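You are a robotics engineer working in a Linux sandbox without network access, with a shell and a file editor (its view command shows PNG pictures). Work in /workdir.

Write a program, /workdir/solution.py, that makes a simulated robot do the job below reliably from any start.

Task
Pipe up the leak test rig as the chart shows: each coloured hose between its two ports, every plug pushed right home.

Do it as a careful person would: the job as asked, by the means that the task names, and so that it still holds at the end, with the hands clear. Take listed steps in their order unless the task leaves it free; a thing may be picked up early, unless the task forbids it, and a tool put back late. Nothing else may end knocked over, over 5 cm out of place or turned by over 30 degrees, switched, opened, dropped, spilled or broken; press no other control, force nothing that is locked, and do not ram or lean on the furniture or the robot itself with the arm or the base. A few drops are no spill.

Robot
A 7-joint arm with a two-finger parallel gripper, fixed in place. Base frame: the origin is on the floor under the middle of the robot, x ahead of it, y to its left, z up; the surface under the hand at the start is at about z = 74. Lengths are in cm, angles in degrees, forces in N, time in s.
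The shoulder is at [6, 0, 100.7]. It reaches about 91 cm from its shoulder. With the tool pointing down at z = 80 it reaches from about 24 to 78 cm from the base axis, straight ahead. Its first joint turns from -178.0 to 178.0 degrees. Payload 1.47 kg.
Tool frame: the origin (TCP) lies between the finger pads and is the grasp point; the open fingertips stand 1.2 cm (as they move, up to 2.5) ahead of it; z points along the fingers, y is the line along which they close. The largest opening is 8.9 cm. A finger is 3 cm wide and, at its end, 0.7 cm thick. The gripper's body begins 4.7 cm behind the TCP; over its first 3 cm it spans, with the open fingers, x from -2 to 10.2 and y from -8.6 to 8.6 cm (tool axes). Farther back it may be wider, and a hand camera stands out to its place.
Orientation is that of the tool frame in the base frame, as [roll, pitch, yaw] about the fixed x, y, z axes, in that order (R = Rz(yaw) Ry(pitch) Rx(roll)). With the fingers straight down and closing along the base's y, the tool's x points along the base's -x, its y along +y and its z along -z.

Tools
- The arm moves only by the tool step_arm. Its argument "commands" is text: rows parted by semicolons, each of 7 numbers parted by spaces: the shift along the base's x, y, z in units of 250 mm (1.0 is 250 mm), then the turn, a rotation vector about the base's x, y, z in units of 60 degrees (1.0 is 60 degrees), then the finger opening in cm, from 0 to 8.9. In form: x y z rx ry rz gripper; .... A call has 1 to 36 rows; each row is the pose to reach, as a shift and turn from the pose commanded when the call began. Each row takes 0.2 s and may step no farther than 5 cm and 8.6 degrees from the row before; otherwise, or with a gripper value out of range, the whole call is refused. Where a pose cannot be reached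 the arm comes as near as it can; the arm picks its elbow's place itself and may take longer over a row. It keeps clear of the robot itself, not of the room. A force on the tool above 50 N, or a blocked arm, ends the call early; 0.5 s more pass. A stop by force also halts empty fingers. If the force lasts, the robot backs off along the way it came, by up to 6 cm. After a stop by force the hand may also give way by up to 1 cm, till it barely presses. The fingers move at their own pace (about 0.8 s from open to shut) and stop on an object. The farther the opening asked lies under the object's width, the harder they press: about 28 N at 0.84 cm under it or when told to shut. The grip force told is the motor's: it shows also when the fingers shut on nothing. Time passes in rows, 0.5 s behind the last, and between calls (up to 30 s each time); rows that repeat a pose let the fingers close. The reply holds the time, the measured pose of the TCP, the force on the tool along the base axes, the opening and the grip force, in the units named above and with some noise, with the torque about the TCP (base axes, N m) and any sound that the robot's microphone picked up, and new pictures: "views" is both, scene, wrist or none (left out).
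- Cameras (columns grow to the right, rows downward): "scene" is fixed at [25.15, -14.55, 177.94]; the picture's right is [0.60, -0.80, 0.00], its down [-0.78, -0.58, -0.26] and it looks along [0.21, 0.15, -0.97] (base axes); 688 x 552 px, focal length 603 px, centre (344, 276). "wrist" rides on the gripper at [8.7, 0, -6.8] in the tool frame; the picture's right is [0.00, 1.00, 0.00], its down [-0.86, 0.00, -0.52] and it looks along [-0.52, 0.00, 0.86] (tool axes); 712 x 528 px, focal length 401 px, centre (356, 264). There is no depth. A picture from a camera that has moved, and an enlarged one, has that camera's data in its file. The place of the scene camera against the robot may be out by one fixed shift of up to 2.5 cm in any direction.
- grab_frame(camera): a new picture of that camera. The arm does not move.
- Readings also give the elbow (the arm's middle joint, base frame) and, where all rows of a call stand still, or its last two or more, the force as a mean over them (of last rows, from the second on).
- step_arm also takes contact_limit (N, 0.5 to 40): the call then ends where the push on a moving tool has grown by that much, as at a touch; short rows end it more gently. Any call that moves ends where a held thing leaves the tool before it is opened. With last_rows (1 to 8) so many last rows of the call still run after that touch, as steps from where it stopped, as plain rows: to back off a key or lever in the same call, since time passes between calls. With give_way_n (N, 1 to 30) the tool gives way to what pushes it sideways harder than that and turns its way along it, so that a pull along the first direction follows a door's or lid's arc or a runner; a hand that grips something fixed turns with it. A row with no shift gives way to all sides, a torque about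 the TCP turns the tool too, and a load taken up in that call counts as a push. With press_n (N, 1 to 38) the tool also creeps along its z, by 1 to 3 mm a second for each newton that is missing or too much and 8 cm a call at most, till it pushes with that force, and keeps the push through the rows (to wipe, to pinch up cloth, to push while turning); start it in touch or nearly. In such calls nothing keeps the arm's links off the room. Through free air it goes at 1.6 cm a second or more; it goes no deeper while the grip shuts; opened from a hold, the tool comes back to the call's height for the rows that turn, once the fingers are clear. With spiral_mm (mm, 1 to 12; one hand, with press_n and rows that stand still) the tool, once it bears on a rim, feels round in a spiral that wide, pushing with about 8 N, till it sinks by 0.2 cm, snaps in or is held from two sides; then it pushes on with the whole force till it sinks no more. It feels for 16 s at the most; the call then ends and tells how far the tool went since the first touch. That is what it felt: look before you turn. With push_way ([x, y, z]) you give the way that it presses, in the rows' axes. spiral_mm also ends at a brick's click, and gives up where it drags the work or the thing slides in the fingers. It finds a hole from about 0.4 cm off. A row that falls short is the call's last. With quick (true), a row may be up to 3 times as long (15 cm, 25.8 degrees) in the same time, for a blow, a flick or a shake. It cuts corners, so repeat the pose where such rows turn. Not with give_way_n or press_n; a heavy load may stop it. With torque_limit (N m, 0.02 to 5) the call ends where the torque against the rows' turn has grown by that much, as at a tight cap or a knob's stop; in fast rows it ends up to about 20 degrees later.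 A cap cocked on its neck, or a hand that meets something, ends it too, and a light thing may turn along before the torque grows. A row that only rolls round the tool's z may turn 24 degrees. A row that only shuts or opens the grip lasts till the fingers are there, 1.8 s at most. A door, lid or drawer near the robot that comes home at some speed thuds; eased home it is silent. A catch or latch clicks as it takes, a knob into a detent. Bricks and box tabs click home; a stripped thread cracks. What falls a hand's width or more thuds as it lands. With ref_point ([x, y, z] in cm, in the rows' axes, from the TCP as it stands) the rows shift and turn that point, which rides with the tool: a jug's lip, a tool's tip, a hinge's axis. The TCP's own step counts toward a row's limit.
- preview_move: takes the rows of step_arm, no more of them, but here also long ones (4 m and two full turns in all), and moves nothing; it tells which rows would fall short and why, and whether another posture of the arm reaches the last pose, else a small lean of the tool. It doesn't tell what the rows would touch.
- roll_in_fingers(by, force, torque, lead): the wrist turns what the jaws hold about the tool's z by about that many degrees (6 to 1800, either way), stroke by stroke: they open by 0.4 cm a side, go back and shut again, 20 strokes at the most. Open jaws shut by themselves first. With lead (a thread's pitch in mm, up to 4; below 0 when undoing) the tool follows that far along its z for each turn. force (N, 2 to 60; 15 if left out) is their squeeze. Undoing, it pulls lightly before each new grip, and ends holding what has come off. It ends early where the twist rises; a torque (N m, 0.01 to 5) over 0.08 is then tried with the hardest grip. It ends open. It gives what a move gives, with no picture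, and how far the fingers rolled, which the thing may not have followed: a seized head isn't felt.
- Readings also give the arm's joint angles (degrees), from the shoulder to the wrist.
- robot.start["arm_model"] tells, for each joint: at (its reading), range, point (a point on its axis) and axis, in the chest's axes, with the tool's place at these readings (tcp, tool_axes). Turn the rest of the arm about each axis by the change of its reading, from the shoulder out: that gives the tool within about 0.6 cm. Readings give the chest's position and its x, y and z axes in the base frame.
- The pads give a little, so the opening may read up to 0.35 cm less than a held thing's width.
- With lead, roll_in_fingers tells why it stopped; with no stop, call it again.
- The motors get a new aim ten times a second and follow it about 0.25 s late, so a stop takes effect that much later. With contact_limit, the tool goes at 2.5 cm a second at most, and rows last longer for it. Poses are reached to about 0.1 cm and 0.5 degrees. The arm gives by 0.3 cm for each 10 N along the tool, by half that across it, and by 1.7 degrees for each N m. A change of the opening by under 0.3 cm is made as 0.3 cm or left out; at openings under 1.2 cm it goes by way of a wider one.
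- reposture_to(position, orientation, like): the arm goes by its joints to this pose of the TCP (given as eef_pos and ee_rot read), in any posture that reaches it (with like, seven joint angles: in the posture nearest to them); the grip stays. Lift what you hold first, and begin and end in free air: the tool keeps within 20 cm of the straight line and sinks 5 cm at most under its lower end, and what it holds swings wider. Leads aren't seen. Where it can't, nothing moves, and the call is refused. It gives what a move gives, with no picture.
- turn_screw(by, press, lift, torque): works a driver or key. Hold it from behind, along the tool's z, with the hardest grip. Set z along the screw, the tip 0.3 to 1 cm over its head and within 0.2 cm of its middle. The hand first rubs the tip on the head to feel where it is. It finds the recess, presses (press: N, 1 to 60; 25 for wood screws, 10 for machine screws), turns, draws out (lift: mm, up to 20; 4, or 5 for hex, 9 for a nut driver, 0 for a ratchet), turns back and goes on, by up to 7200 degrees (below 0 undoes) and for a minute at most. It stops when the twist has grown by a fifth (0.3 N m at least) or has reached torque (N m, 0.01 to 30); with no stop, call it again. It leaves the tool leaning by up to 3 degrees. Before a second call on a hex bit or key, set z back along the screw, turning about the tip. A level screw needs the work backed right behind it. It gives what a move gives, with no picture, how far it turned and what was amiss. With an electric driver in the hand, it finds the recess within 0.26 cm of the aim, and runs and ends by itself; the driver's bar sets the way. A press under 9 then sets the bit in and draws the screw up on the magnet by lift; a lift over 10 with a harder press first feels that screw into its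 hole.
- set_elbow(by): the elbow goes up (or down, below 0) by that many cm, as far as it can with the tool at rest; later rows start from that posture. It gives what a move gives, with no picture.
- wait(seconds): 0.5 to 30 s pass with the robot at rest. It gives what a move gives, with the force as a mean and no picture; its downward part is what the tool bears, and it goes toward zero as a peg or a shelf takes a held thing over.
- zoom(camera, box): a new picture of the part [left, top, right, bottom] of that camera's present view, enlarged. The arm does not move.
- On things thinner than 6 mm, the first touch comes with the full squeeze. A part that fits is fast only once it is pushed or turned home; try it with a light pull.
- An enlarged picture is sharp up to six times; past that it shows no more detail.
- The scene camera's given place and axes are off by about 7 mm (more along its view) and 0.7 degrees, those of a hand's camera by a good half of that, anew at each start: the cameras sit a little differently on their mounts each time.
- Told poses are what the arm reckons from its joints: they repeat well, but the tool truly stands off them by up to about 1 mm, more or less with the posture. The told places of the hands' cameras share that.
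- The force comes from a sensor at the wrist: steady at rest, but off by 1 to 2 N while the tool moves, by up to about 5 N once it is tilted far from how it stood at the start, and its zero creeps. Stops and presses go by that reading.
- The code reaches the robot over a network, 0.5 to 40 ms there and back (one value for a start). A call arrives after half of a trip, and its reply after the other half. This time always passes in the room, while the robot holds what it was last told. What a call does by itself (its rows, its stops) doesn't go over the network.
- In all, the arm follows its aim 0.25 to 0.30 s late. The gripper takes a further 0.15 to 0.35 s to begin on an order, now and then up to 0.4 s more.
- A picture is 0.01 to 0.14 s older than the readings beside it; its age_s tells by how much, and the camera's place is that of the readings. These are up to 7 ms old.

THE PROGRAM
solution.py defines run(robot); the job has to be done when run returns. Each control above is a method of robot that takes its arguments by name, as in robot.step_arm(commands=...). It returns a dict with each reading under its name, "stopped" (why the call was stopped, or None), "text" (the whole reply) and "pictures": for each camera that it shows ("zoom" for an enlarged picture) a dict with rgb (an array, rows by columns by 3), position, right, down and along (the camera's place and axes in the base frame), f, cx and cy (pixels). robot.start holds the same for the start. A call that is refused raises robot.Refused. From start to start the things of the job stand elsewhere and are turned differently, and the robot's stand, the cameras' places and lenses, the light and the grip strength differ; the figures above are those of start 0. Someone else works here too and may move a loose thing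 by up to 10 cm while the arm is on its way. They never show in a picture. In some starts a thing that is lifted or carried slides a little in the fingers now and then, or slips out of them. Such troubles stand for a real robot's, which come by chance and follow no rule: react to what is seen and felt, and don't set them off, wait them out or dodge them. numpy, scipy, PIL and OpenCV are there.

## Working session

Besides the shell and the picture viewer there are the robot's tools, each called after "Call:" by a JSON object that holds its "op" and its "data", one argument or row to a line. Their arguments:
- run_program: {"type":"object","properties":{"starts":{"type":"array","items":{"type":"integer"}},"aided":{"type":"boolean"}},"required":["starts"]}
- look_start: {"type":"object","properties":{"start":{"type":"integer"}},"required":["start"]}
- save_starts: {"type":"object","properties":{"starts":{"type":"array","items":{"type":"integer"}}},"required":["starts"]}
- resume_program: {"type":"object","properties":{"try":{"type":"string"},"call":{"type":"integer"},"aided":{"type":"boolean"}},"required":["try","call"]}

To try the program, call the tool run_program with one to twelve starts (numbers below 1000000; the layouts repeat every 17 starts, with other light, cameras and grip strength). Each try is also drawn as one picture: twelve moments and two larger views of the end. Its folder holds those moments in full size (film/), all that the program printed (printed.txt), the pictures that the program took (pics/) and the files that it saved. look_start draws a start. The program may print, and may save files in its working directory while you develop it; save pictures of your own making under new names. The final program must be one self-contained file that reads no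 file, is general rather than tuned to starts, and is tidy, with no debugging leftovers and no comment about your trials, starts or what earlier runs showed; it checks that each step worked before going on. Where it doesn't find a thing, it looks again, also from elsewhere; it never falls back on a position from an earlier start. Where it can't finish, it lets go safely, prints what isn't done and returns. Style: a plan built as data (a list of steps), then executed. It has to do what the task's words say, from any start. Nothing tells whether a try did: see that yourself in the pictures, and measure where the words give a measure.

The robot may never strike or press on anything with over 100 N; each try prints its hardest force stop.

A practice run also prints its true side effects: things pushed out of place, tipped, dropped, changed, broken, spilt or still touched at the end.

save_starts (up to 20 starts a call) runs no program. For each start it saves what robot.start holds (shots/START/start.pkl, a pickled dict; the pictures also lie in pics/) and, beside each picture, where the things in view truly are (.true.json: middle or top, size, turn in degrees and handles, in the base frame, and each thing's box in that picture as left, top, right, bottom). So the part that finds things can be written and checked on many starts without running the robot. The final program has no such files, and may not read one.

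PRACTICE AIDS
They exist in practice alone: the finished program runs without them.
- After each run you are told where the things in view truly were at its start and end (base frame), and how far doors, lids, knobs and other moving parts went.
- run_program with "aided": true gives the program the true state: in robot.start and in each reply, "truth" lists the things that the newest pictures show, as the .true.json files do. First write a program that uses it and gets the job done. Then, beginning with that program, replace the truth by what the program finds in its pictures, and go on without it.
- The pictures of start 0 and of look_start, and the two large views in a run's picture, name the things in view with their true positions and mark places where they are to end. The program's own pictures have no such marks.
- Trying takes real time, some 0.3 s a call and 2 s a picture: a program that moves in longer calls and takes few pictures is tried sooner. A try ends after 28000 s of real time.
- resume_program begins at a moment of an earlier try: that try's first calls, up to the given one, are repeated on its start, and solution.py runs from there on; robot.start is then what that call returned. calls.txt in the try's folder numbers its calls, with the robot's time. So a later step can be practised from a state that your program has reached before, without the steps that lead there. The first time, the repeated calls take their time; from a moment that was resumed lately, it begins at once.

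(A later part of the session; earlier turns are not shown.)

```bash
cd /workdir; cat src/c_plug.py src/d_room.py
```

```text
class Plug:
    def __init__(self, colour, middle, axis, score=0.0):
        self.colour, self.middle, self.axis, self.score = colour, np.array(middle, float), unit(axis), score

    def at(self, along):
        return self.middle + along * self.axis


def probes(alongs, acrosses, body, brass):
    """Points beside a plug's axis, with the weight of its own colour and of brass there."""
    n = len(alongs) * len(acrosses)
    return [(s, t, body / n, brass / n) for s in alongs for t in acrosses]


LIKENESS = np.array(
    probes([-1.3, -0.8, -0.3, 0.2, 0.6], [-0.52, 0, 0.52], 0.56, 0) + probes([-2.0, -2.8, -3.4], [0], 0.16, 0)
    + probes([-1.1, -0.3, 0.5], [-1.05, 1.05], -0.3, 0) + probes([-2.5, -3.1], [-0.75, 0.75], -0.16, 0)
    + probes([1.5, 1.8, 2.1], [0], 0, 0.28) + probes([1.55, 2.0], [-0.62, 0.62], -0.2, -0.1)
    + probes([2.9, 3.3], [0], -0.06, -0.14))


def likeness(picture, colour, middles, axes):
    """How much the picture looks like a plug at each of these poses, up to 1."""
    across = np.cross(axes, middles - picture.position)
    across /= np.linalg.norm(across, axis=-1, keepdims=True) + 1e-9
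    points = middles[..., None, :] + LIKENESS[:, :1] * axes[..., None, :] + LIKENESS[:, 1:2] * across[..., None, :]
    pixels = picture.project(points)
    return (sample(picture.share(colour), pixels) @ LIKENESS[:, 2]
            + sample(picture.share("brass"), pixels) @ LIKENESS[:, 3])


def thick_spots(picture, colour, z):
    """Pixels amid patches of this colour that are about as wide as a plug."""
    mask = cv2.morphologyEx((picture.share(colour) > 0.5).astype(np.uint8), cv2.MORPH_CLOSE, np.ones((3, 3)))
    radius = cv2.GaussianBlur(cv2.distanceTransform(mask, cv2.DIST_L2, 5), (0, 0), 1.2)
    rows, columns = np.nonzero((radius > 2) & (radius >= cv2.dilate(radius, np.ones((5, 5))) - 0.3))
    pixels = np.column_stack([columns, rows]).astype(float)
    scale = picture.f / ((picture.on_level(pixels, z) - picture.position) @ picture.axes[:, 2])
    size = radius[rows, columns] / scale
    near_brass = cv2.distanceTransform((picture.share("brass") < 0.5).astype(np.uint8), cv2.DIST_L2, 3)
    good = (size > 0.4) & (size < 1.5) & (near_brass[rows, columns] / scale < 3.5)
    spots = []
    for i in sorted(np.flatnonzero(good), key=lambda i: abs(size[i] - 0.75)):
        if len(spots) < 40 and all(np.linalg.norm(pixels[i] - other) > 0.6 * scale[i] for other in spots):
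            spots.append(pixels[i])
    return spots


def outline(picture, middle, axis):
    """Points on a plug's outline as the camera sees it, their outward normals, and which are brass."""
    sight = unit(middle - picture.position)
    across = unit(np.cross(axis, sight))
    ahead = unit(axis - (axis @ sight) * sight)
    depth = np.cross(axis, across)
    rows = []
    for side in (-across, across):
        rows += [(s * axis + BODY_RADIUS * side, side, False) for s in np.linspace(SHOULDER + 0.2, FACE - 0.3, 6)]
        rows += [(-1.7 * axis + 0.62 * side, unit(side - 0.65 * ahead), False), (-2.2 * axis + 0.455 * side, side, False)]
        rim = [FACE * axis + 0.5 * side + k * 0.41 * depth for k in (-1, 1)]
        rows += [(max(rim, key=lambda p: unit(middle + p - picture.position) @ ahead), ahead, False)] * 2
        rows += [(s * axis + STEM_RADIUS * side, side, True) for s in (1.35, 1.6)]
    for normal in (ahead, unit(ahead + 0.7 * across), unit(ahead - 0.7 * across)):
        rows.append(((TIP - STEM_RADIUS) * axis + STEM_RADIUS * normal, normal, True))
    points, normals, brass = map(np.array, zip(*rows))
    return middle + points, normals, brass


def find_edges(picture, plug, reach):
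    """Near each outline point, the pixel where the plug's colour ends; and its normal and weight."""
    points, normals, brass = outline(picture, plug.middle, plug.axis)
    offsets = np.linspace(-reach, reach, 25)
    pixels = picture.project(points[:, None] + offsets[:, None] * normals[:, None])
    profile = np.where(brass[:, None], sample(picture.contrast("brass"), pixels, 5.0),
                       sample(picture.contrast(plug.colour), pixels, 5.0))
    drop = -ndimage.gaussian_filter1d(profile, 1.2, axis=1, order=1, mode="nearest")
    drop = np.maximum(drop * np.exp(-0.5 * (offsets / reach) ** 2), 0)
    peak = np.where(drop > 0.6 * drop.max(axis=1, keepdims=True), drop, 0) + 1e-9
    shift = peak @ offsets / peak.sum(axis=1)
    edges = picture.project(points + shift[:, None] * normals)
    way = pixels[:, -1] - pixels[:, 0]
    way /= np.linalg.norm(way, axis=1, keepdims=True) + 1e-9
    fall = profile[:, :8].max(axis=1) - profile[:, -8:].min(axis=1)
    return edges, way, ramp(fall, 0.4, 2.0) * picture.shows(points, 4)


def fit_plug(guess, pictures, stiffness, reaches=(0.4, 0.25, 0.16)):
    """Fits a plug's outline to the pictures; `stiffness` holds its middle and axis to the guess."""
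    def moved(x):
        return Plug(guess.colour, guess.middle + x[:3], guess.axis + x[3:])

    def misfit(x, found):
        trial, errors = moved(x), [x * stiffness, [10 * guess.axis @ x[3:]]]
        for picture, (edges, way, weight) in zip(pictures, found):
            points = outline(picture, trial.middle, trial.axis)[0]
            scale = picture.f / np.linalg.norm(trial.middle - picture.position)
            gap = np.sum((picture.project(points) - edges) * way, axis=1) / (0.5 + 0.012 * scale)
            errors.append(weight * np.sign(gap) * np.sqrt(2 * np.log1p(gap ** 2 / 2)))
        return np.concatenate(errors)

    x = np.zeros(6)
    for reach in reaches:
        found = [find_edges(picture, moved(x), reach) for picture in pictures]
        x = least_squares(misfit, x, args=(found,), max_nfev=8, x_scale=0.1).x
    plug = moved(x)
    plug.score = float(np.mean([likeness(p, plug.colour, plug.middle, plug.axis) for p in pictures]))
    return plug


def follow_plug(plug, picture):
    """The plug as a nearer picture shows it; it may have been pushed a little along the ground."""
    stiffness = np.array([3, 3, 60, 3, 3, 100.0])
    stayed = fit_plug(plug, [picture], stiffness, (0.3, 0.16))
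    if stayed.score > 0.8:
        return stayed
    steps, turns = np.arange(-2.7, 2.8, 0.3), np.arange(-40, 41, 8.0)
    shifts = np.array(list(itertools.product(steps, steps, [0.0])))[:, None]
    middles, axes = np.broadcast_arrays(plug.middle + shifts, Rotation.from_rotvec(np.outer(turns, UP), degrees=True).apply(plug.axis))
    scores = likeness(picture, plug.colour, middles, axes) - 0.04 * np.linalg.norm(shifts, axis=-1) - 0.001 * np.abs(turns)
    best = np.unravel_index(scores.argmax(), scores.shape)
    pushed = fit_plug(Plug(plug.colour, middles[best], axes[best]), [picture], stiffness, (0.3, 0.16))
    return pushed if pushed.score > stayed.score + 0.15 else stayed


def fit_held(picture, held, p, R):
    """How a plug sits between the pads of a hand at (p, R): it may have slid along them and yawed."""
    ahead, pinch = unit(held.axis * [1, 0, 1]), held.at(PINCH) * [1, 0, 1]
    guess = Plug(held.colour, p + R @ pinch, R @ ahead)
    best, best_support = None, -1.0
    for yaw in np.radians(np.arange(-18, 18.1, 1.0)):
        axis = guess.axis * np.cos(yaw) + R[:, 1] * np.sin(yaw)
        points, normals, brass = outline(picture, guess.middle - PINCH * axis, axis)
        slides = np.arange(-0.9, 1.2, 0.06)
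        points = points + slides[:, None, None] * axis
        inner, outer = picture.project(points - 0.06 * normals), picture.project(points + 0.06 * normals)
        step = np.linalg.norm([sample(layer, inner) - sample(layer, outer) for layer in np.sqrt(cv2.split(picture.image))], axis=0)
        drop = np.where(brass, *(sample(picture.contrast(c), inner) - sample(picture.contrast(c), outer)
                                 for c in ("brass", held.colour)))
        weights = np.where(brass, 2.0, 1.0) * (1 + np.abs(normals @ axis))
        support = (np.minimum(step, 2.5) + np.clip(drop, -1, 2)) @ weights / weights.sum() - 0.25 * slides ** 2 - 1.5 * yaw ** 2
        if support.max() > best_support:
            best_support, slide = support.max(), slides[support.argmax()]
            best = Plug(held.colour, pinch + (slide - PINCH) * axis @ R, axis @ R, best_support)
    return best


def standing_lift(pictures, colour, mouth):
    """How far above its seat a plug of this colour stands in a port, or None where there is none."""
    lifts, supports = np.arange(-0.4, 1.7, 0.1), []
    for picture in pictures:
        if picture.shows(mouth + np.outer((0, 5), UP), 8).all():
            points, normals, brass = outline(picture, mouth + FACE * UP, -UP)
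            points, normals = points[~brass] + lifts[:, None, None] * UP, normals[~brass]
            inner, outer = (sample(picture.share(colour), picture.project(points + k * normals)) for k in (-0.18, 0.18))
            supports.append((inner - outer) @ (0.3 + np.abs(normals[:, 2])) / (0.3 + np.abs(normals[:, 2])).sum())
    if not supports:
        return 0.0
    support = np.mean(supports, axis=0)
    return None if support.max() < 0.2 else float(lifts[support.argmax()])


AXES = np.array([np.cos(np.radians(dip)) * heading(side) - np.sin(np.radians(dip)) * UP
                 for dip, gap in ((0, 12), (22, 15), (-22, 20), (45, 20), (68, 36), (88, 360))
                 for side in range(0, 360, gap)])


def find_plugs(pictures, colour, room, least=0.62):
    """Loose plugs of this colour, likeliest first; one picture finds only those that lie flat on the table."""
    table, stereo = room.rig.table, len(pictures) > 1
    heights = np.array([0.75, 1.3, 2.0, 2.8, 3.6, 4.4, 5.2, 6.1, 7.0, 8.0, 9.2, 0.0, -1.0, -2.2, -3.5, -5.0])
    heights, axes = (heights, AXES) if stereo else (heights[:1], AXES[AXES[:, 2] == 0])
    guesses = []
    for picture in pictures:
        for pixel in thick_spots(picture, colour, table + 1.5):
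            spots = np.array([picture.on_level(pixel, table + h) for h in heights])
            votes = sum(sample(other.share(colour), other.project(spots)) > 0.5 for other in pictures)
            spots = spots[(votes >= 1 + stereo) & room.may_hold_plug(spots)]
            if not len(spots):
                continue
            middles = spots[:, None, None] + np.array([-0.1, 0.35, 0.8])[:, None, None] * axes
            scores = np.mean([likeness(other, colour, middles, np.broadcast_to(axes, middles.shape))
                              for other in pictures], axis=0)
            scores -= 0.04 * np.abs(axes[:, 2]) + 0.01 * np.abs(spots[:, None, None, 2] - table - 0.75)
            best = np.unravel_index(scores.argmax(), scores.shape)
            guesses.append(Plug(colour, middles[best], axes[best[2]], scores[best]))
    stiffness = np.array([1, 1, 1, 2, 2, 2] if stereo else [1, 1, 50, 2, 2, 100], float)
    fits = []
    for guess in sorted(guesses, key=lambda g: -g.score):
        if guess.score > least - 0.15 and len(fits) < 6 and all(np.linalg.norm(guess.at(-0.3) - p.at(-0.3)) > 1.3 for p in fits):
            fits.append(fit_plug(guess, pictures, stiffness))

    def merit(plug):
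        gap = min(end[2] - room.floor_under(end) for end in (plug.at(TIP), plug.at(SHOULDER)))
        return plug.score - 0.06 * np.clip(gap - 1.2, 0, 4)

    def overlap(a, b):
        return any(np.linalg.norm(np.cross(b.at(-0.3) - p.position, unit(a.at(-0.3) - p.position))) < 1.0 for p in pictures)

    plugs = []
    for plug in sorted(fits, key=merit, reverse=True):
        if plug.score > least and room.may_hold_plug(plug.middle) and not any(overlap(plug, other) for other in plugs):
            plugs.append(plug)
    return [plug for plug in plugs[:2] if plug.score > plugs[0].score - 0.2]


# The rig's parts (u from, u to, v from, v to, top), the red button among them.
RIG_BLOCKS = np.array([
    (-18.5, 18.5, -15.5, 4.5, 0.5), (-12.4, 12.4, -2.8, 4.0, 4.7), (-16.8, -13.0, -10.6, -3.6, 4.3),
    (-16.7, -13.3, -7.1, -3.7, 6.2), (-10.3, -0.3, -11.3, -8.3, 4.3), (-0.3, 8.5, -10.8, -8.8, 3.8),
    (8.5, 17.0, -11.7, -7.8, 4.3)])
ARCHES = (-22.0, 22.0, -15.0, 5.0, 21.0)
TABLE_FRONT = -31.3
PEDESTAL_RADIUS = 22.0

# Balls (x, y, z, radius) that cover the hand and the wrist.
HAND = np.array([(x * sx, y * sy, z, r) for x, y, z, r in [
    (0.8, 3.2, -2.5, 1.0), (0.5, 5.3, -4.8, 1.2), (0.5, 5.3, -7.0, 1.2), (1.3, 3.8, -5.5, 1.1), (1.3, 0, -5.5, 1.1),
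    (1.9, 3.4, -10.0, 1.3), (2.3, 2.3, -14.5, 1.5)] for sx in (-1, 1) for sy in (-1, 1)]
    + [(-4.9, y, z, 0.6) for y in (-1.2, 1.2) for z in (-8.5, -11.3)]
    + [(9.3, 0, -8.0, 2.0), (6.0, 0, -9.5, 1.5), (0, 0, -17.6, 4.3), (0, 0, -21.0, 5.0), (0, 0, -25.5, 6.5)])
PAD_CORNER, PAD_ROUNDING = np.array([1.2, 0.0, 2.1]), 0.35
STEM_SHIFT, NECK_SHIFT = 2.9, -1.6


def finger_balls(opening):
    return np.array([(x * sx, (opening / 2 + r) * sy, z, r) for x, z, r in [
        (PAD_CORNER[0], PAD_CORNER[2], PAD_ROUNDING), (1.1, 1.4, 0.42), (1.0, 0.6, 0.55), (1.0, -1.0, 0.6)]
        for sx in (-1, 0, 1) for sy in (-1, 1)])


class Room:
    """What the hand must keep clear of: table, rig, the chart behind it and the plugs already in."""

    def __init__(self, rig):
        self.rig = rig
        self.filled = set()

    def gaps(self, points, arches=False, chart=True):
        u, v, w = np.moveaxis(self.rig.local(points), -1, 0)
        posts = [(a - 0.75, a + 0.75, b - 0.75, b + 0.75, c + 3.5) for a, b, c in map(PORTS.get, self.filled)]
        blocks = np.array([*RIG_BLOCKS, *posts, *([ARCHES] if arches and posts else [])]).T
        out = np.array([np.maximum(blocks[0] - u[..., None], u[..., None] - blocks[1]),
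                        np.maximum(blocks[2] - v[..., None], v[..., None] - blocks[3]), w[..., None] - blocks[4]])
        to_blocks = np.linalg.norm(np.maximum(out, 0), axis=0) + np.minimum(out.max(axis=0), 0)
        to_chart = np.max([np.abs(u) - 36, (3.5 + 0.42 * w - v) * 0.92, w - 27.5], axis=0)
        to_table = np.maximum(w, np.minimum(TABLE_FRONT - v, np.linalg.norm(points[..., :2], axis=-1) - PEDESTAL_RADIUS))
        return np.min([to_table, to_blocks.min(axis=-1), to_chart if chart else to_table], axis=0)

    def clearance(self, p, R, balls=HAND, arches=False):
        return (self.gaps(p + balls[:, :3] @ R.T, arches) - balls[:, 3]).min()

    def is_free(self, p, R, margin=2.0):
        return self.clearance(p, R, np.vstack([HAND, finger_balls(4.0)]), arches=True) > margin

    def may_hold_plug(self, points):
        """Whether a loose plug could be at these points."""
        local = self.rig.local(points)
        u, v, w = np.moveaxis(local, -1, 0)
        possible = (np.abs(u) < 62) & (-40 < v) & (v < 18) & ((self.gaps(points, chart=False) > 0.2) | (v < TABLE_FRONT))
        for port in self.filled:
            possible &= np.linalg.norm((local - PORTS[port] - 1.5 * UP) * [1, 1, 0.5], axis=-1) > 1.3
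        return possible

    def is_amid_rig(self, point, margin=0.0):
        """Whether this point is over the rig, behind its front ports."""
        u, v, _ = self.rig.local(point)
        return abs(u) < 18 + margin and v > -10 - margin

    def is_at_plug(self, point):
        return any(np.linalg.norm(point - self.rig.port(port) - FACE * UP) < 2 for port in self.filled)

    def crowding(self, port, turn):
        """How near the camera of a hand that leans this way at `port` comes to the hoses that are in."""
        tracks = [np.linspace(PORTS[ports[0]], PORTS[ports[-1]], 9)[:, :2] for ports in
                  ([name for name in pair if name in self.filled] for _, *pair in CHART) if ports]
        stalk = PORTS[port][:2] + np.outer((3, 5.5, 8, 10.5, 13), heading(turn)[:2])
        gaps = cKDTree(np.vstack(tracks + [(99, 99)])).query(stalk)[0]
        return np.maximum(1 - gaps / 4, 0).sum()

    def floor_under(self, point, reach=1.0):
        """The height of the highest surface at or beside this point."""
        u, v, _ = self.rig.local(point)
        tops = [top for u0, u1, v0, v1, top in RIG_BLOCKS if u0 - reach < u < u1 + reach and v0 - reach < v < v1 + reach]
        return self.rig.table + max(tops, default=0.0)


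class Grasp:
    """A hold on a plug with the fingers at `angle` to its axis, rolled about it and turned off it by `skew`."""

    def __init__(self, plug, angle, roll=0, skew=0, opening=3.0, shift=0.0):
        self.plug, self.angle, self.roll, self.skew, self.opening, self.shift = plug, angle, roll, skew, opening, shift
        level = np.cross(plug.axis, UP)
        top = unit(np.cross(level, plug.axis)) if np.linalg.norm(level) > 0.02 else heading(0)
        self.top = top = top * np.cos(np.radians(roll)) + np.cross(plug.axis, top) * np.sin(np.radians(roll))
        axis = plug.axis * np.cos(np.radians(skew)) + np.cross(top, plug.axis) * np.sin(np.radians(skew))
        sine, cosine = np.sin(np.radians(angle)), np.cos(np.radians(angle))
        x, y, z = axis * sine + top * cosine, np.cross(axis, top), axis * cosine - top * sine
        self.R = np.column_stack([x, y, z])
        if angle < 50:
            along, corner = FACE - 0.65 - 2 * PAD_CORNER[0] * sine, PAD_CORNER * [-1, 1, 1]
        else:
            along, corner = -0.3, PAD_CORNER * [0, 1, 1] + [0, 0, PAD_CORNER[0] * abs(cosine) / sine]
        self.p = plug.at(-0.8) + (along + shift + 0.8) * axis - 0.25 * top - self.R @ corner
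        self.way = unit(0.5 * top + UP - (UP @ y) * y)

    def renewed(self, plug):
        return Grasp(plug, self.angle, self.roll, self.skew, self.opening, self.shift)

    def swept(self):
        """Points beside the plug that the fingers pass as they shut."""
        sides = np.linspace(min(1.1, self.opening / 2), self.opening / 2 + 0.8, 5)
        along, across = np.meshgrid(np.linspace(-1.2, 1.2, 7) + self.shift, np.r_[sides, -sides])
        return self.plug.at(-0.8) + np.outer(along, np.cross(self.top, self.R[:, 1])) + np.outer(across, self.R[:, 1])

    def overlap(self, others):
        """How deep the fingers would run into these plugs."""
        balls = finger_balls(self.opening)
        centres = self.p + balls[:, :3] @ self.R.T + np.array([0, 0.8, 2])[:, None, None] * self.way
        depths = [0.0]
        for other in others:
            along = np.clip((centres - other.middle) @ other.axis, SHOULDER + 0.3, FACE - 0.3)
            depths.append((BODY_RADIUS + 0.15 + balls[:, 3] - np.linalg.norm(centres - other.at(along[..., None]), axis=-1)).max())
        return max(depths)

    def brushing(self, hose):
        """How much the hand would push the plug's own hose aside on its way in."""
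        balls = np.vstack([HAND, [(0, y, z, 1.2) for y in (-2, 2) for z in (-1, 1)]])
        centres = self.p + balls[:, :3] @ self.R.T + np.array([0, 2.5, 6, 10])[:, None, None] * self.way
        bend = np.clip(0.4 + balls[:, 3] - hose.query(centres, distance_upper_bound=7)[0], 0, 2)
        nearness = np.exp(-np.linalg.norm(centres - self.plug.middle, axis=-1) / 14)
        return np.log1p((bend * nearness).sum(axis=1).max())

    def is_clear(self, room, dig=0.15):
        return all(room.clearance(self.p + d * self.way, self.R) > 0.6
                   and room.clearance(self.p + d * self.way, self.R, finger_balls(self.opening)) > -dig for d in (0, 2, 6))

    def is_in_reach(self, kin):
        q = kin.posture(self.p, self.R)
        return q is not None and abs(q[6]) < 170 and kin.posture(self.p + 10 * self.way, self.R) is not None


def clutter(grasp, pictures):
    """How much of the fingers' way is taken by hoses and other plugs."""
    points = grasp.swept()
    seen = [sample(p.hoses(), p.project(points)) for p in pictures if p.shows(points).all()]
    return float(np.min(seen, axis=0).mean()) if seen else 0.0


def raised_hose(plug, pictures, room):
    """Points where both pictures show this plug's hose off the ground, as a search tree."""
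    steps = np.arange(-20, 20, 0.7)
    grid = np.stack(np.meshgrid(steps, steps, np.arange(1.6, 24, 0.7)), axis=-1).reshape(-1, 3)
    grid += plug.at(-6) * [1, 1, 0] + room.rig.table * UP
    for picture in pictures:
        scale = picture.f / np.linalg.norm(plug.middle - picture.position)
        grid = grid[sample(picture.strands(plug.colour, scale), picture.project(grid)) > 0.5]
    grid = grid[np.linalg.norm(grid - plug.middle, axis=1) > 3.2]
    return cKDTree(np.vstack([grid[room.gaps(grid, chart=False) > 1.0], [plug.middle - 99 * UP]]))


def best_grasp(plugs, others, pictures, room, kin, angles, avoid):
    """The least awkward grasp that is clear and within reach, or None; `plugs` gives each plug's handicap."""
    options, shallow = [], angles[0] < 50
    bites = [(3.0, 0.0), (2.3, 0.0)] + ([] if shallow else [(3.0, 1.0), (2.3, 1.0), (1.6, STEM_SHIFT)])
    for plug, handicap in plugs.items():
        steep, hose = abs(plug.axis[2]), raised_hose(plug, pictures, room)
        near = [other for other in others if 0.5 < np.linalg.norm(other.middle - plug.middle) < 9]
        rolls = range(-180, 180, 15) if steep > 0.6 else (0, -10, 10, -20, 20, -32, 32, -45, 45)
        for roll, skew, (opening, shift) in itertools.product(rolls, (0, -6, 6, -12, 12) if shallow else (0, -12, 12, -22, 22), bites):
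            if abs(skew) > 12 and opening < 3:
                continue
            base = (12 * clutter(Grasp(plug, angles[0], roll, skew, opening, shift), pictures) + (skew / (6 if shallow else 13)) ** 2
                    + abs(roll) / 30 * (1 - steep) + (3.0 - opening) + shift + 4 * (1 - plug.score) + handicap)
            for rank, angle in enumerate((90,) if shift == STEM_SHIFT else angles):
                grasp = Grasp(plug, angle, roll, skew, opening, shift)
                overlap = grasp.overlap(near)
                if overlap > (0.35 if shallow else 1.05):
                    continue
                grasp.cost = base + 0.6 * rank + 14 * overlap + 3 * grasp.brushing(hose)
                grasp.cost += sum(3.0 for old in avoid if np.linalg.norm(old.p - grasp.p) < 2 and turn_between(old.R, grasp.R) < 20)
                options.append(grasp)
    options.sort(key=lambda g: g.cost)
    for dig in (0.15,) if shallow else (0.15, 0.6):
        for grasp in itertools.islice((g for g in options if g.is_clear(room, dig)), 150):
            if grasp.is_in_reach(kin):
                return grasp
    return None


def handedness(plug, plugs):
    """Of a hose that lies as a U: 1 if this plug has the other on its right, -1 if on its left, else 0."""
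    sides = [np.cross(plug.axis + other.axis, UP) @ (other.middle - plug.middle)
             for other in plugs if other is not plug and plug.axis @ other.axis > -0.5]
    return int(np.sign(sum(sides)))


def cover(pictures, upper, lower, points):
    """The area, in square cm, over which one hose is seen to lie across another; `points` are 0.2 cm apart."""
    area = 0.0
    for picture in pictures if len(points) else ():
        scale = picture.f / (picture.position[2] - points[0, 2])
        above, below = (picture.strands(colour, scale) * picture.share(colour) for colour in (upper, lower))
        spots = points[sample(above, picture.project(points)) > 0.5]
        bridged = np.zeros(len(spots), bool)
        for turn, gap in itertools.product(range(0, 180, 12), (0.7, 1.2)):
            line = spots[:, None] + np.outer((-gap - 0.8, -gap - 0.4, -gap, gap, gap + 0.4, gap + 0.8), heading(turn))
            bridged |= (sample(below, picture.project(line)) > 0.4).all(axis=1)
        area += 0.04 * bridged.sum()
    return area


def working_order(pictures, plugs, rig):
    """The chart's rows in an order that takes upper hoses first and leaves one side of each back port free."""
    u, v = (grid.ravel() for grid in np.meshgrid(np.arange(-56, 50, 0.2), np.arange(-32, 4, 0.2)))
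    points = rig.world(np.column_stack([u, v, np.full(len(u), 0.8)])[(np.abs(u) > 13) | (v < -12)])
    near = [cKDTree([p.at(-7) for p in plugs[colour]] + [999 * UP]).query(points)[0] < 13 for colour in COLOURS]
    areas = np.array([[cover(pictures, a, b, points[near[i] & near[j]]) if i != j else 0.0
                       for j, b in enumerate(COLOURS)] for i, a in enumerate(COLOURS)])
    lies_over = ramp(areas - areas.T, 0.15, 0.5)
    orders = [order for order in itertools.permutations(range(len(CHART)))
              if all(np.ptp(order[:k + 1]) == k for k in range(len(order)))]
    best = min(orders, key=lambda order: sum(lies_over[j, i] + 0.06 * (i > j) for i, j in itertools.combinations(order, 2)))
    return [CHART[i] for i in best]
```

```bash
cd /workdir; sed -n 1,330p src/e_job.py
```

```text
STEEP_ANGLES, SHALLOW_ANGLES = (75, 90, 60, 105, 120), (30, 36, 42)
HOIST = 41.0
MISSES = 3
GRIP = np.array([-0.9, 0.0, 1.8])
LEANS = (0, -20, -40, -60, 20, -80)
# Where to dab for a bore, as places along a sunflower spiral.
DABS = (0, 1, 2, 3, 0, 4, 5, 6, 7, 8, 9, *np.arange(0.5, 6), *range(10, 26))
# How far a plug stands above its seat when it rests on the port's catch.
CATCH = 0.55
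SEARCH_SPOTS = [(0, -20), (-30, -16), (28, -16), (-10, -5), (10, -5), (-44, -12), (42, -10), (-28, 4), (28, 4), (0, 8)]


class Job:
    def __init__(self, robot):
        self.arm = Arm(robot)
        self.kin = self.arm.kin
        self.rig = self.room = None
        self.held, self.width, self.weight = None, 0.0, np.zeros(3)
        self.failed = []
        self.hints = {colour: [] for colour in COLOURS}
        self.misses, self.landings = Counter(), Counter()
        self.senses = dict.fromkeys(COLOURS, 1)
        self.proud = {}
        self.order = None
        self.inspected = False

    # Getting about

    def travel(self, p, R):
        """With an empty hand to a pose in free air, over the top where the direct way is not clear."""
        start, goal = self.arm.q, self.kin.posture(p, R, self.arm.q)
        if goal is None:
            raise Trouble("out of reach")
        balls = np.vstack([HAND, finger_balls(self.arm.jaws)])

        def clearance(q):
            return self.room.clearance(*self.kin.forward(q)[:2], balls, arches=True)

        def least_clearance(route):
            return min(clearance(a + t * (b - a)) for a, b in zip([start] + route, route) for t in np.linspace(0, 1, 14))

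        lift = np.eye(7)[1]
        routes = ([[goal]] + [[(start + goal) / 2 - k * lift, goal] for k in (12, 25)]
                  + [[start - k * lift, goal - k * lift, goal] for k in (15, 30, 45)])
        enough = min(2.5, clearance(start) - 0.3, clearance(goal) - 0.3)
        route = next((r for r in routes if least_clearance(r) > enough), None) or max(routes, key=least_clearance)
        for q in route[:-1]:
            self.arm.swing(q)
        self.arm.swing(goal, (p, R))
        if np.linalg.norm(self.arm.p - p) > 1.0:
            raise Trouble("the arm was stopped on its way")

    def is_usable(self, pose):
        p, R = pose
        beside_column = p[2] < self.rig.table + 20 and np.linalg.norm(p[:2]) < 38
        return not beside_column and self.room.is_free(p, R) and self.kin.posture(p, R) is not None

    def view_from(self, pose):
        try:
            self.travel(*pose)
        except Trouble:
            return None
        return self.arm.picture()

    def look(self, target, side, tilt, distance):
        """A picture of `target` from about this side and tilt, or None."""
        for turn, more, farther in sorted(itertools.product((0, -25, 25), (0, 12, 24), (0, 7)), key=lambda o: np.abs(o).sum()):
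            pose = viewpoint(target, side + turn, tilt + more, distance + farther)
            picture = self.is_usable(pose) and self.view_from(pose)
            if picture:
                return picture
        return None

    def look_twice(self, target, axis, shift, aslant):
        """Two pictures of `target` from places set across `axis`; `shift` picks other places."""
        bearing, present = azimuth(target - self.kin.shoulder), azimuth(self.arm.R[:, 1]) + 90
        options = [(1.5 * abs(heading(bearing + turn) @ axis) + abs(wrap(present - bearing) - turn) / 150
                    + rank + (distance - 28) / 8, bearing + turn, tilts, distance)
                   for rank, tilts in enumerate([(-8, 66)] * aslant + [(10, 52), (33, 70)])
                   for turn in range(-120, 121, 30) for distance in (28, 36, 44)]
        usable = ([viewpoint(target, side, tilt, distance) for tilt in tilts] for _, side, tilts, distance in sorted(options))
        usable = list(itertools.islice((poses for poses in usable if all(map(self.is_usable, poses))), shift + 3))
        for poses in (usable[shift:] + usable[:shift])[:3]:
            pictures = [self.view_from(pose) for pose in sorted(poses, key=lambda pose: turn_between(self.arm.R, pose[1]))]
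            if all(pictures):
                return pictures
        return []

    # Finding things

    def find_rig(self):
        rig = match_rig(Picture(self.arm.robot.start["pictures"]["wrist"]))
        for tilt, bearing in itertools.product((46, 15), (30, 0, 60, -30, 90, -60)):
            if rig is None:
                pose = viewpoint(self.kin.shoulder * [1, 1, 0] + 58 * heading(bearing) + NOMINAL_TABLE * UP, bearing, tilt, 50)
                q = self.kin.posture(*pose)
                if q is not None:
                    self.arm.swing(q, pose)
                    rig = match_rig(self.arm.picture())
        if rig is None:
            raise Trouble("the rig was not found")
        self.rig, self.room = rig, Room(rig)

    def survey(self):
        """Measures the rig and the camera, and notes where the hoses lie."""
        self.find_rig()
        back = self.rig.right + 90
        views = [((-4, -5, 4.5), 80, 0, 30), ((-5, -6, 4.5), 60, 55, 25), ((0, -5, 4.5), 0, 55, 32),
                 ((5, -6, 4.5), -60, 55, 25), ((4, -5, 4.5), -80, 0, 30)]
        pictures = [self.look(self.rig.world(spot), back + side, tilt, distance) for spot, side, tilt, distance in views]
        self.rig, self.arm.mount = calibrate(self.rig, [p for p in pictures if p])
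        self.room = Room(self.rig)
        pictures = [self.look(self.rig.world((u, -13, 0)), back + side, 45, 42) for u, side in ((28, -25), (-32, 25))]
        pictures = [p for p in pictures if p]
        self.hints = {colour: [plug for p in pictures for plug in find_plugs([p], colour, self.room)] for colour in COLOURS}
        self.order = working_order(pictures, self.hints, self.rig)

    def locate(self, colour, anchor, shift):
        """The loose plugs of a hose, and the pictures that show them."""
        hints = sorted(self.hints[colour], key=lambda p: -p.score)
        queue = [(np.mean([q.middle for q in hints if np.linalg.norm(q.middle - p.middle) < 10], axis=0), p.axis) for p in hints[:1]]
        spots = SEARCH_SPOTS if anchor is None else [(PORTS[anchor][0] + u, -16) for u in (10, -8)]
        spots = [self.rig.world((u, v, 1)) for u, v in spots]
        spots.sort(key=lambda spot: np.linalg.norm(spot - hints[0].middle) if hints else 0)
        queue += [(spot, np.zeros(3)) for spot in spots]
        followed = []
        for number in range(len(SEARCH_SPOTS) + 5):
            if not queue:
                break
            target, axis = queue.pop(0)
            pictures = self.look_twice(target, axis, shift + number // 2 % 2, anchor is not None)
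            plugs = find_plugs(pictures, colour, self.room) if pictures else []
            if anchor is not None:
                plugs = [p for p in plugs if np.linalg.norm(p.middle - self.rig.port(anchor)) < HOSE_LENGTH]
            if plugs and plugs[0].score > 0.72:
                self.hints[colour] = plugs
                return plugs, pictures
            for lead in plugs + [plug for p in pictures for plug in find_plugs([p], colour, self.room)]:
                if len(followed) < 4 and all(np.linalg.norm(lead.middle - other) > 5 for other in followed):
                    followed.append(lead.middle)
                    queue.insert(0, (lead.middle, lead.axis))
                    break
        raise Trouble(f"no loose {colour} plug was found")

    # Holding a plug

    def hover(self, grasp, height):
        """Brings the open fingers to just above a grasp, coming down from at least `height`."""
        spot = grasp.p + 6 * grasp.way
        above = [p for p in spot + np.outer((4, 8, 12, 16), grasp.way) if self.kin.posture(p, grasp.R) is not None]
        if not above:
            raise Trouble("out of reach")
        free = [p for p in above if self.room.is_free(p, grasp.R, 1.0) and p[2] > self.rig.table + height]
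        self.travel(free[0] if free else above[-1], grasp.R)
        self.arm.set_jaws(grasp.opening)
        self.arm.move((spot, grasp.R), settle=1)

    def shut_on(self, plug):
        arm, flat = self.arm, np.array([1.0, 0.0, 1.0])
        self.held = Plug(plug.colour, (plug.middle - arm.p) @ arm.R * flat, plug.axis @ arm.R * flat)
        arm.set_jaws(0.0)
        self.width = arm.opening

    def grip(self, grasp):
        arm = self.arm
        arm.move((grasp.p + 2.0 * grasp.way, grasp.R))
        arm.move((grasp.p, grasp.R), step=0.5, settle=1, contact_limit=6)
        if np.linalg.norm(arm.p - grasp.p) > (0.5 if grasp.angle < 50 else 0.75):
            raise Trouble("something is under the fingers")
        self.shut_on(grasp.plug)
        if not (1.3 < self.width < 1.75 if grasp.angle < 50 else self.width > 0.3):
            raise Trouble("the fingers did not shut on the plug alone")

    def pick(self, grasp, pictures):
        """Takes a loose plug, with two more looks on the way down, as the hand may nudge its hose."""
        self.hover(grasp, 19 if grasp.plug.middle[2] > self.rig.table + 1.3 else 9)
        near = self.arm.picture()
        plug = follow_plug(fit_plug(grasp.plug, pictures + [near], np.array([1, 1, 1, 2, 2, 2.0]), (0.4, 0.25)), near)
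        if plug.score < 0.6 or not grasp.renewed(plug).is_clear(self.room, 0.8):
            raise Trouble("the plug is no longer where it was seen")
        aim = grasp.renewed(plug)
        self.arm.move((aim.p + 2.4 * aim.way, aim.R), settle=1)
        nearer = follow_plug(plug, self.arm.picture())
        if nearer.score > 0.7 and np.linalg.norm(nearer.at(PINCH) - plug.at(PINCH)) > 0.25:
            aim = grasp.renewed(nearer)
        self.grip(aim)
        self.hints[plug.colour] = [other for other in self.hints[plug.colour] if other is not grasp.plug]
        sag = Rotation.from_euler("y", 2, degrees=True)
        self.held = Plug(plug.colour, self.held.middle - 0.1 * np.cross([0, 1, 0], self.held.axis), sag.apply(self.held.axis))
        self.arm.move((self.arm.p + 8 * grasp.way, self.arm.R), step=2.5)
        self.check_hold()

    def unplug(self, colour, port, lean):
        """Draws a plug out of its port."""
        arm = self.arm
        plug = Plug(colour, self.rig.port(port) + (FACE + self.proud.get(port, 0.0)) * UP, -UP, 1.0)
        grasp = Grasp(plug, SHALLOW_ANGLES[0], -self.rig.right - lean)
        self.hover(grasp, 19)
        self.grip(grasp)
        self.room.filled.remove(port)
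        self.proud.pop(port, None)
        arm.move((arm.p + 3 * UP, arm.R), step=0.4)
        arm.heard = ""
        self.check_hold()

    def holds(self):
        return self.arm.jaws == 0 and self.arm.opening > max(0.2, min(self.width, 1.5) - 0.3)

    def check_hold(self):
        if not self.holds():
            plug = self.held_plug()
            self.hints[plug.colour] = [Plug(plug.colour, plug.middle * [1, 1, 0] + (self.rig.table + 1) * UP, plug.axis, 1.0)]
            raise Trouble("the plug slipped out")

    def held_angle(self):
        return np.degrees(np.arctan2(self.held.axis[0], self.held.axis[2]))

    def measure_hold(self):
        """Updates how the plug sits between the fingers."""
        seen = fit_held(self.arm.close_up([206, 200, 506, 500]), self.held, self.arm.p, self.arm.R)
        if seen.score > 2.8:
            self.held = seen

    def level_pose(self, middle, side):
        """The tool pose that holds the plug level at `middle`, its tip towards `side`."""
        R = hand_frame(side, 90 - self.held_angle())
        return middle - R @ self.held.middle, R

    def upright_pose(self, tip, side):
        """The tool pose that holds the plug's tip down at `tip`, the hand leaning towards `side`."""
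        R = hand_frame(side, -self.held_angle())
        R = Rotation.from_rotvec(np.cross(R @ self.held.axis, -UP)).as_matrix() @ R
        return tip - R @ self.held.at(TIP), R

    def reachable(self, p, R):
        """This pose, drawn in towards the robot's comfortable range and turned as far as needed."""
        for turn, share in itertools.product((0, -20, 20, -45, 45), np.linspace(0, 1, 11)):
            turned = Rotation.from_euler("z", turn, degrees=True).as_matrix() @ R
            wrist = self.kin.wrist(p, turned) * [1, 1, 0]
            nearer = p + share * (40 * unit(wrist) - wrist)
            q = self.kin.posture(nearer, turned)
            if q is not None and q[3] > (45 if p[2] > self.rig.table + 24 else 0):
                return nearer, turned
        raise Trouble("out of reach")

    def carry(self, *poses, **pace):
        self.arm.glide(GRIP, *[self.reachable(*pose) for pose in poses], **pace)
        self.check_hold()
        if self.arm.reading["stopped"]:
            raise Trouble("the hand was stopped while carrying")

    def held_plug(self):
        return Plug(self.held.colour, self.arm.p + self.arm.R @ self.held.middle, self.arm.R @ self.held.axis, 1.0)

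    def lay_by(self, plug, anchor):
        """The handiest clear place where the plug would lie fit for a shallow grasp."""
        rig = self.rig
        u, v, _ = rig.local(plug.middle)
        others = np.array([rig.local(p.at(s))[:2] for colour, seen in self.hints.items()
                           for p in seen for s in (0, -1 if colour == plug.colour else -5)] + [(99, 99)])

        def effort(option):
            a, b, turn = option
            crowding = np.maximum(6 - np.linalg.norm(others - (a, b), axis=1), 0).sum()
            winding = abs(wrap(azimuth(rig.world((a, b, 0)) - self.kin.shoulder) - rig.right - turn) - self.arm.q[6])
            if anchor is None:
                return np.hypot(a - u, b - v) + 0.15 * winding + 3 * crowding
            outward = np.subtract((a, b), PORTS[anchor][:2])
            return (0.2 * np.hypot(a - u, b - v) + 0.05 * winding + 3 * crowding
                    + 0.7 * abs(np.linalg.norm(outward) - 17) + 0.3 * abs(wrap(turn - azimuth(outward))))

        for a, b, turn in sorted(itertools.product(range(-42, 43, 3), (-14, -17, -20, -23), range(-180, 180, 15)), key=effort):
            place = Plug(plug.colour, rig.world((a, b, BODY_RADIUS)), heading(rig.right + turn), 1.0)
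            grasps = [Grasp(place, angle, 0, skew) for angle, skew in ((30, 0), (36, -15), (36, 15))]
            if (self.room.floor_under(place.middle, 3.0) == rig.table and all(g.is_clear(self.room) for g in grasps)
                    and all(g.is_in_reach(self.kin) for g in grasps)
                    and self.kin.posture(*self.level_pose(place.middle, rig.right + turn)) is not None):
                return place
        raise Trouble("there is no place to lay the plug")

    def put_down(self, anchor):
        """Draws the held plug to a place where it can be taken with a shallow grasp, and leaves it there."""
        arm, plug = self.arm, self.held_plug()
        place = self.lay_by(plug, anchor)
        side, before = azimuth(place.axis), place.at(-4)
        height = 3.5 + max(self.room.floor_under(plug.middle + t * (before - plug.middle), 4.0) for t in np.linspace(0, 1, 9))
        rise = max(height - plug.middle[2], 0.0) * UP
        self.carry((arm.p + rise, arm.R), self.level_pose(before * [1, 1, 0] + height * UP, side),
                   self.level_pose(place.middle + 0.9 * UP, side), step=2.5)
        arm.move((arm.p - 0.8 * UP, arm.R), step=0.4, contact_limit=4)
        self.hints[plug.colour] = [place]
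        self.let_go(UP)

    def let_go(self, way):
        arm = self.arm
        arm.set_jaws(2.8)
        self.held = None
        clear = arm.p + 5 * way
        height = max(self.rig.table + (25 if self.room.gaps(clear, arches=True) < 6 and self.room.filled else 14) - clear[2], 5)
        if not arm.move((arm.p + 2.5 * way, arm.R), step=0.5, contact_limit=15):
            arm.set_jaws(1.9)
        arm.move((clear, arm.R), self.reachable(clear + height * UP, arm.R), step=3.0)
        arm.set_jaws(8.9)

    def choose_grasp(self, plugs, pictures, port, anchor):
        """A shallow grasp, fit for plugging in, or where that is too awkward a steep one to move the plug with."""
        colour = plugs[0].colour
        others = plugs + [p for c in COLOURS if c != colour and self.hints[c] for p in find_plugs(pictures, c, self.room)]
        handicaps = {p: 0.0 if anchor else min(min(self.leans(port, 38, self.sense_of(p, plugs)).values()), 9.0) for p in plugs}
        shallow = best_grasp(handicaps, others, pictures, self.room, self.kin, SHALLOW_ANGLES, self.failed)
        detour = 8.0 if anchor else 4.5
        if shallow is not None and shallow.cost < detour + min(handicaps.values()):
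            return shallow
        steep = best_grasp(handicaps, others, pictures, self.room, self.kin, STEEP_ANGLES, self.failed)
        if steep is None or anchor and self.room.is_amid_rig(steep.plug.middle):
            return shallow
        return steep if shallow is None or steep.cost + detour < shallow.cost else shallow

    def sense_of(self, plug, plugs):
        return handedness(plug, plugs) or self.senses[plug.colour]

    def fetch(self, colour, port, anchor):
        """Ends with a loose plug of this hose held in a shallow grasp."""
        misses = self.misses[colour]
        self.misses[colour] += 1
        for _ in range(3):
            plugs, pictures = self.locate(colour, anchor, misses % 3)
            grasp = self.choose_grasp(plugs, pictures, port, anchor)
```

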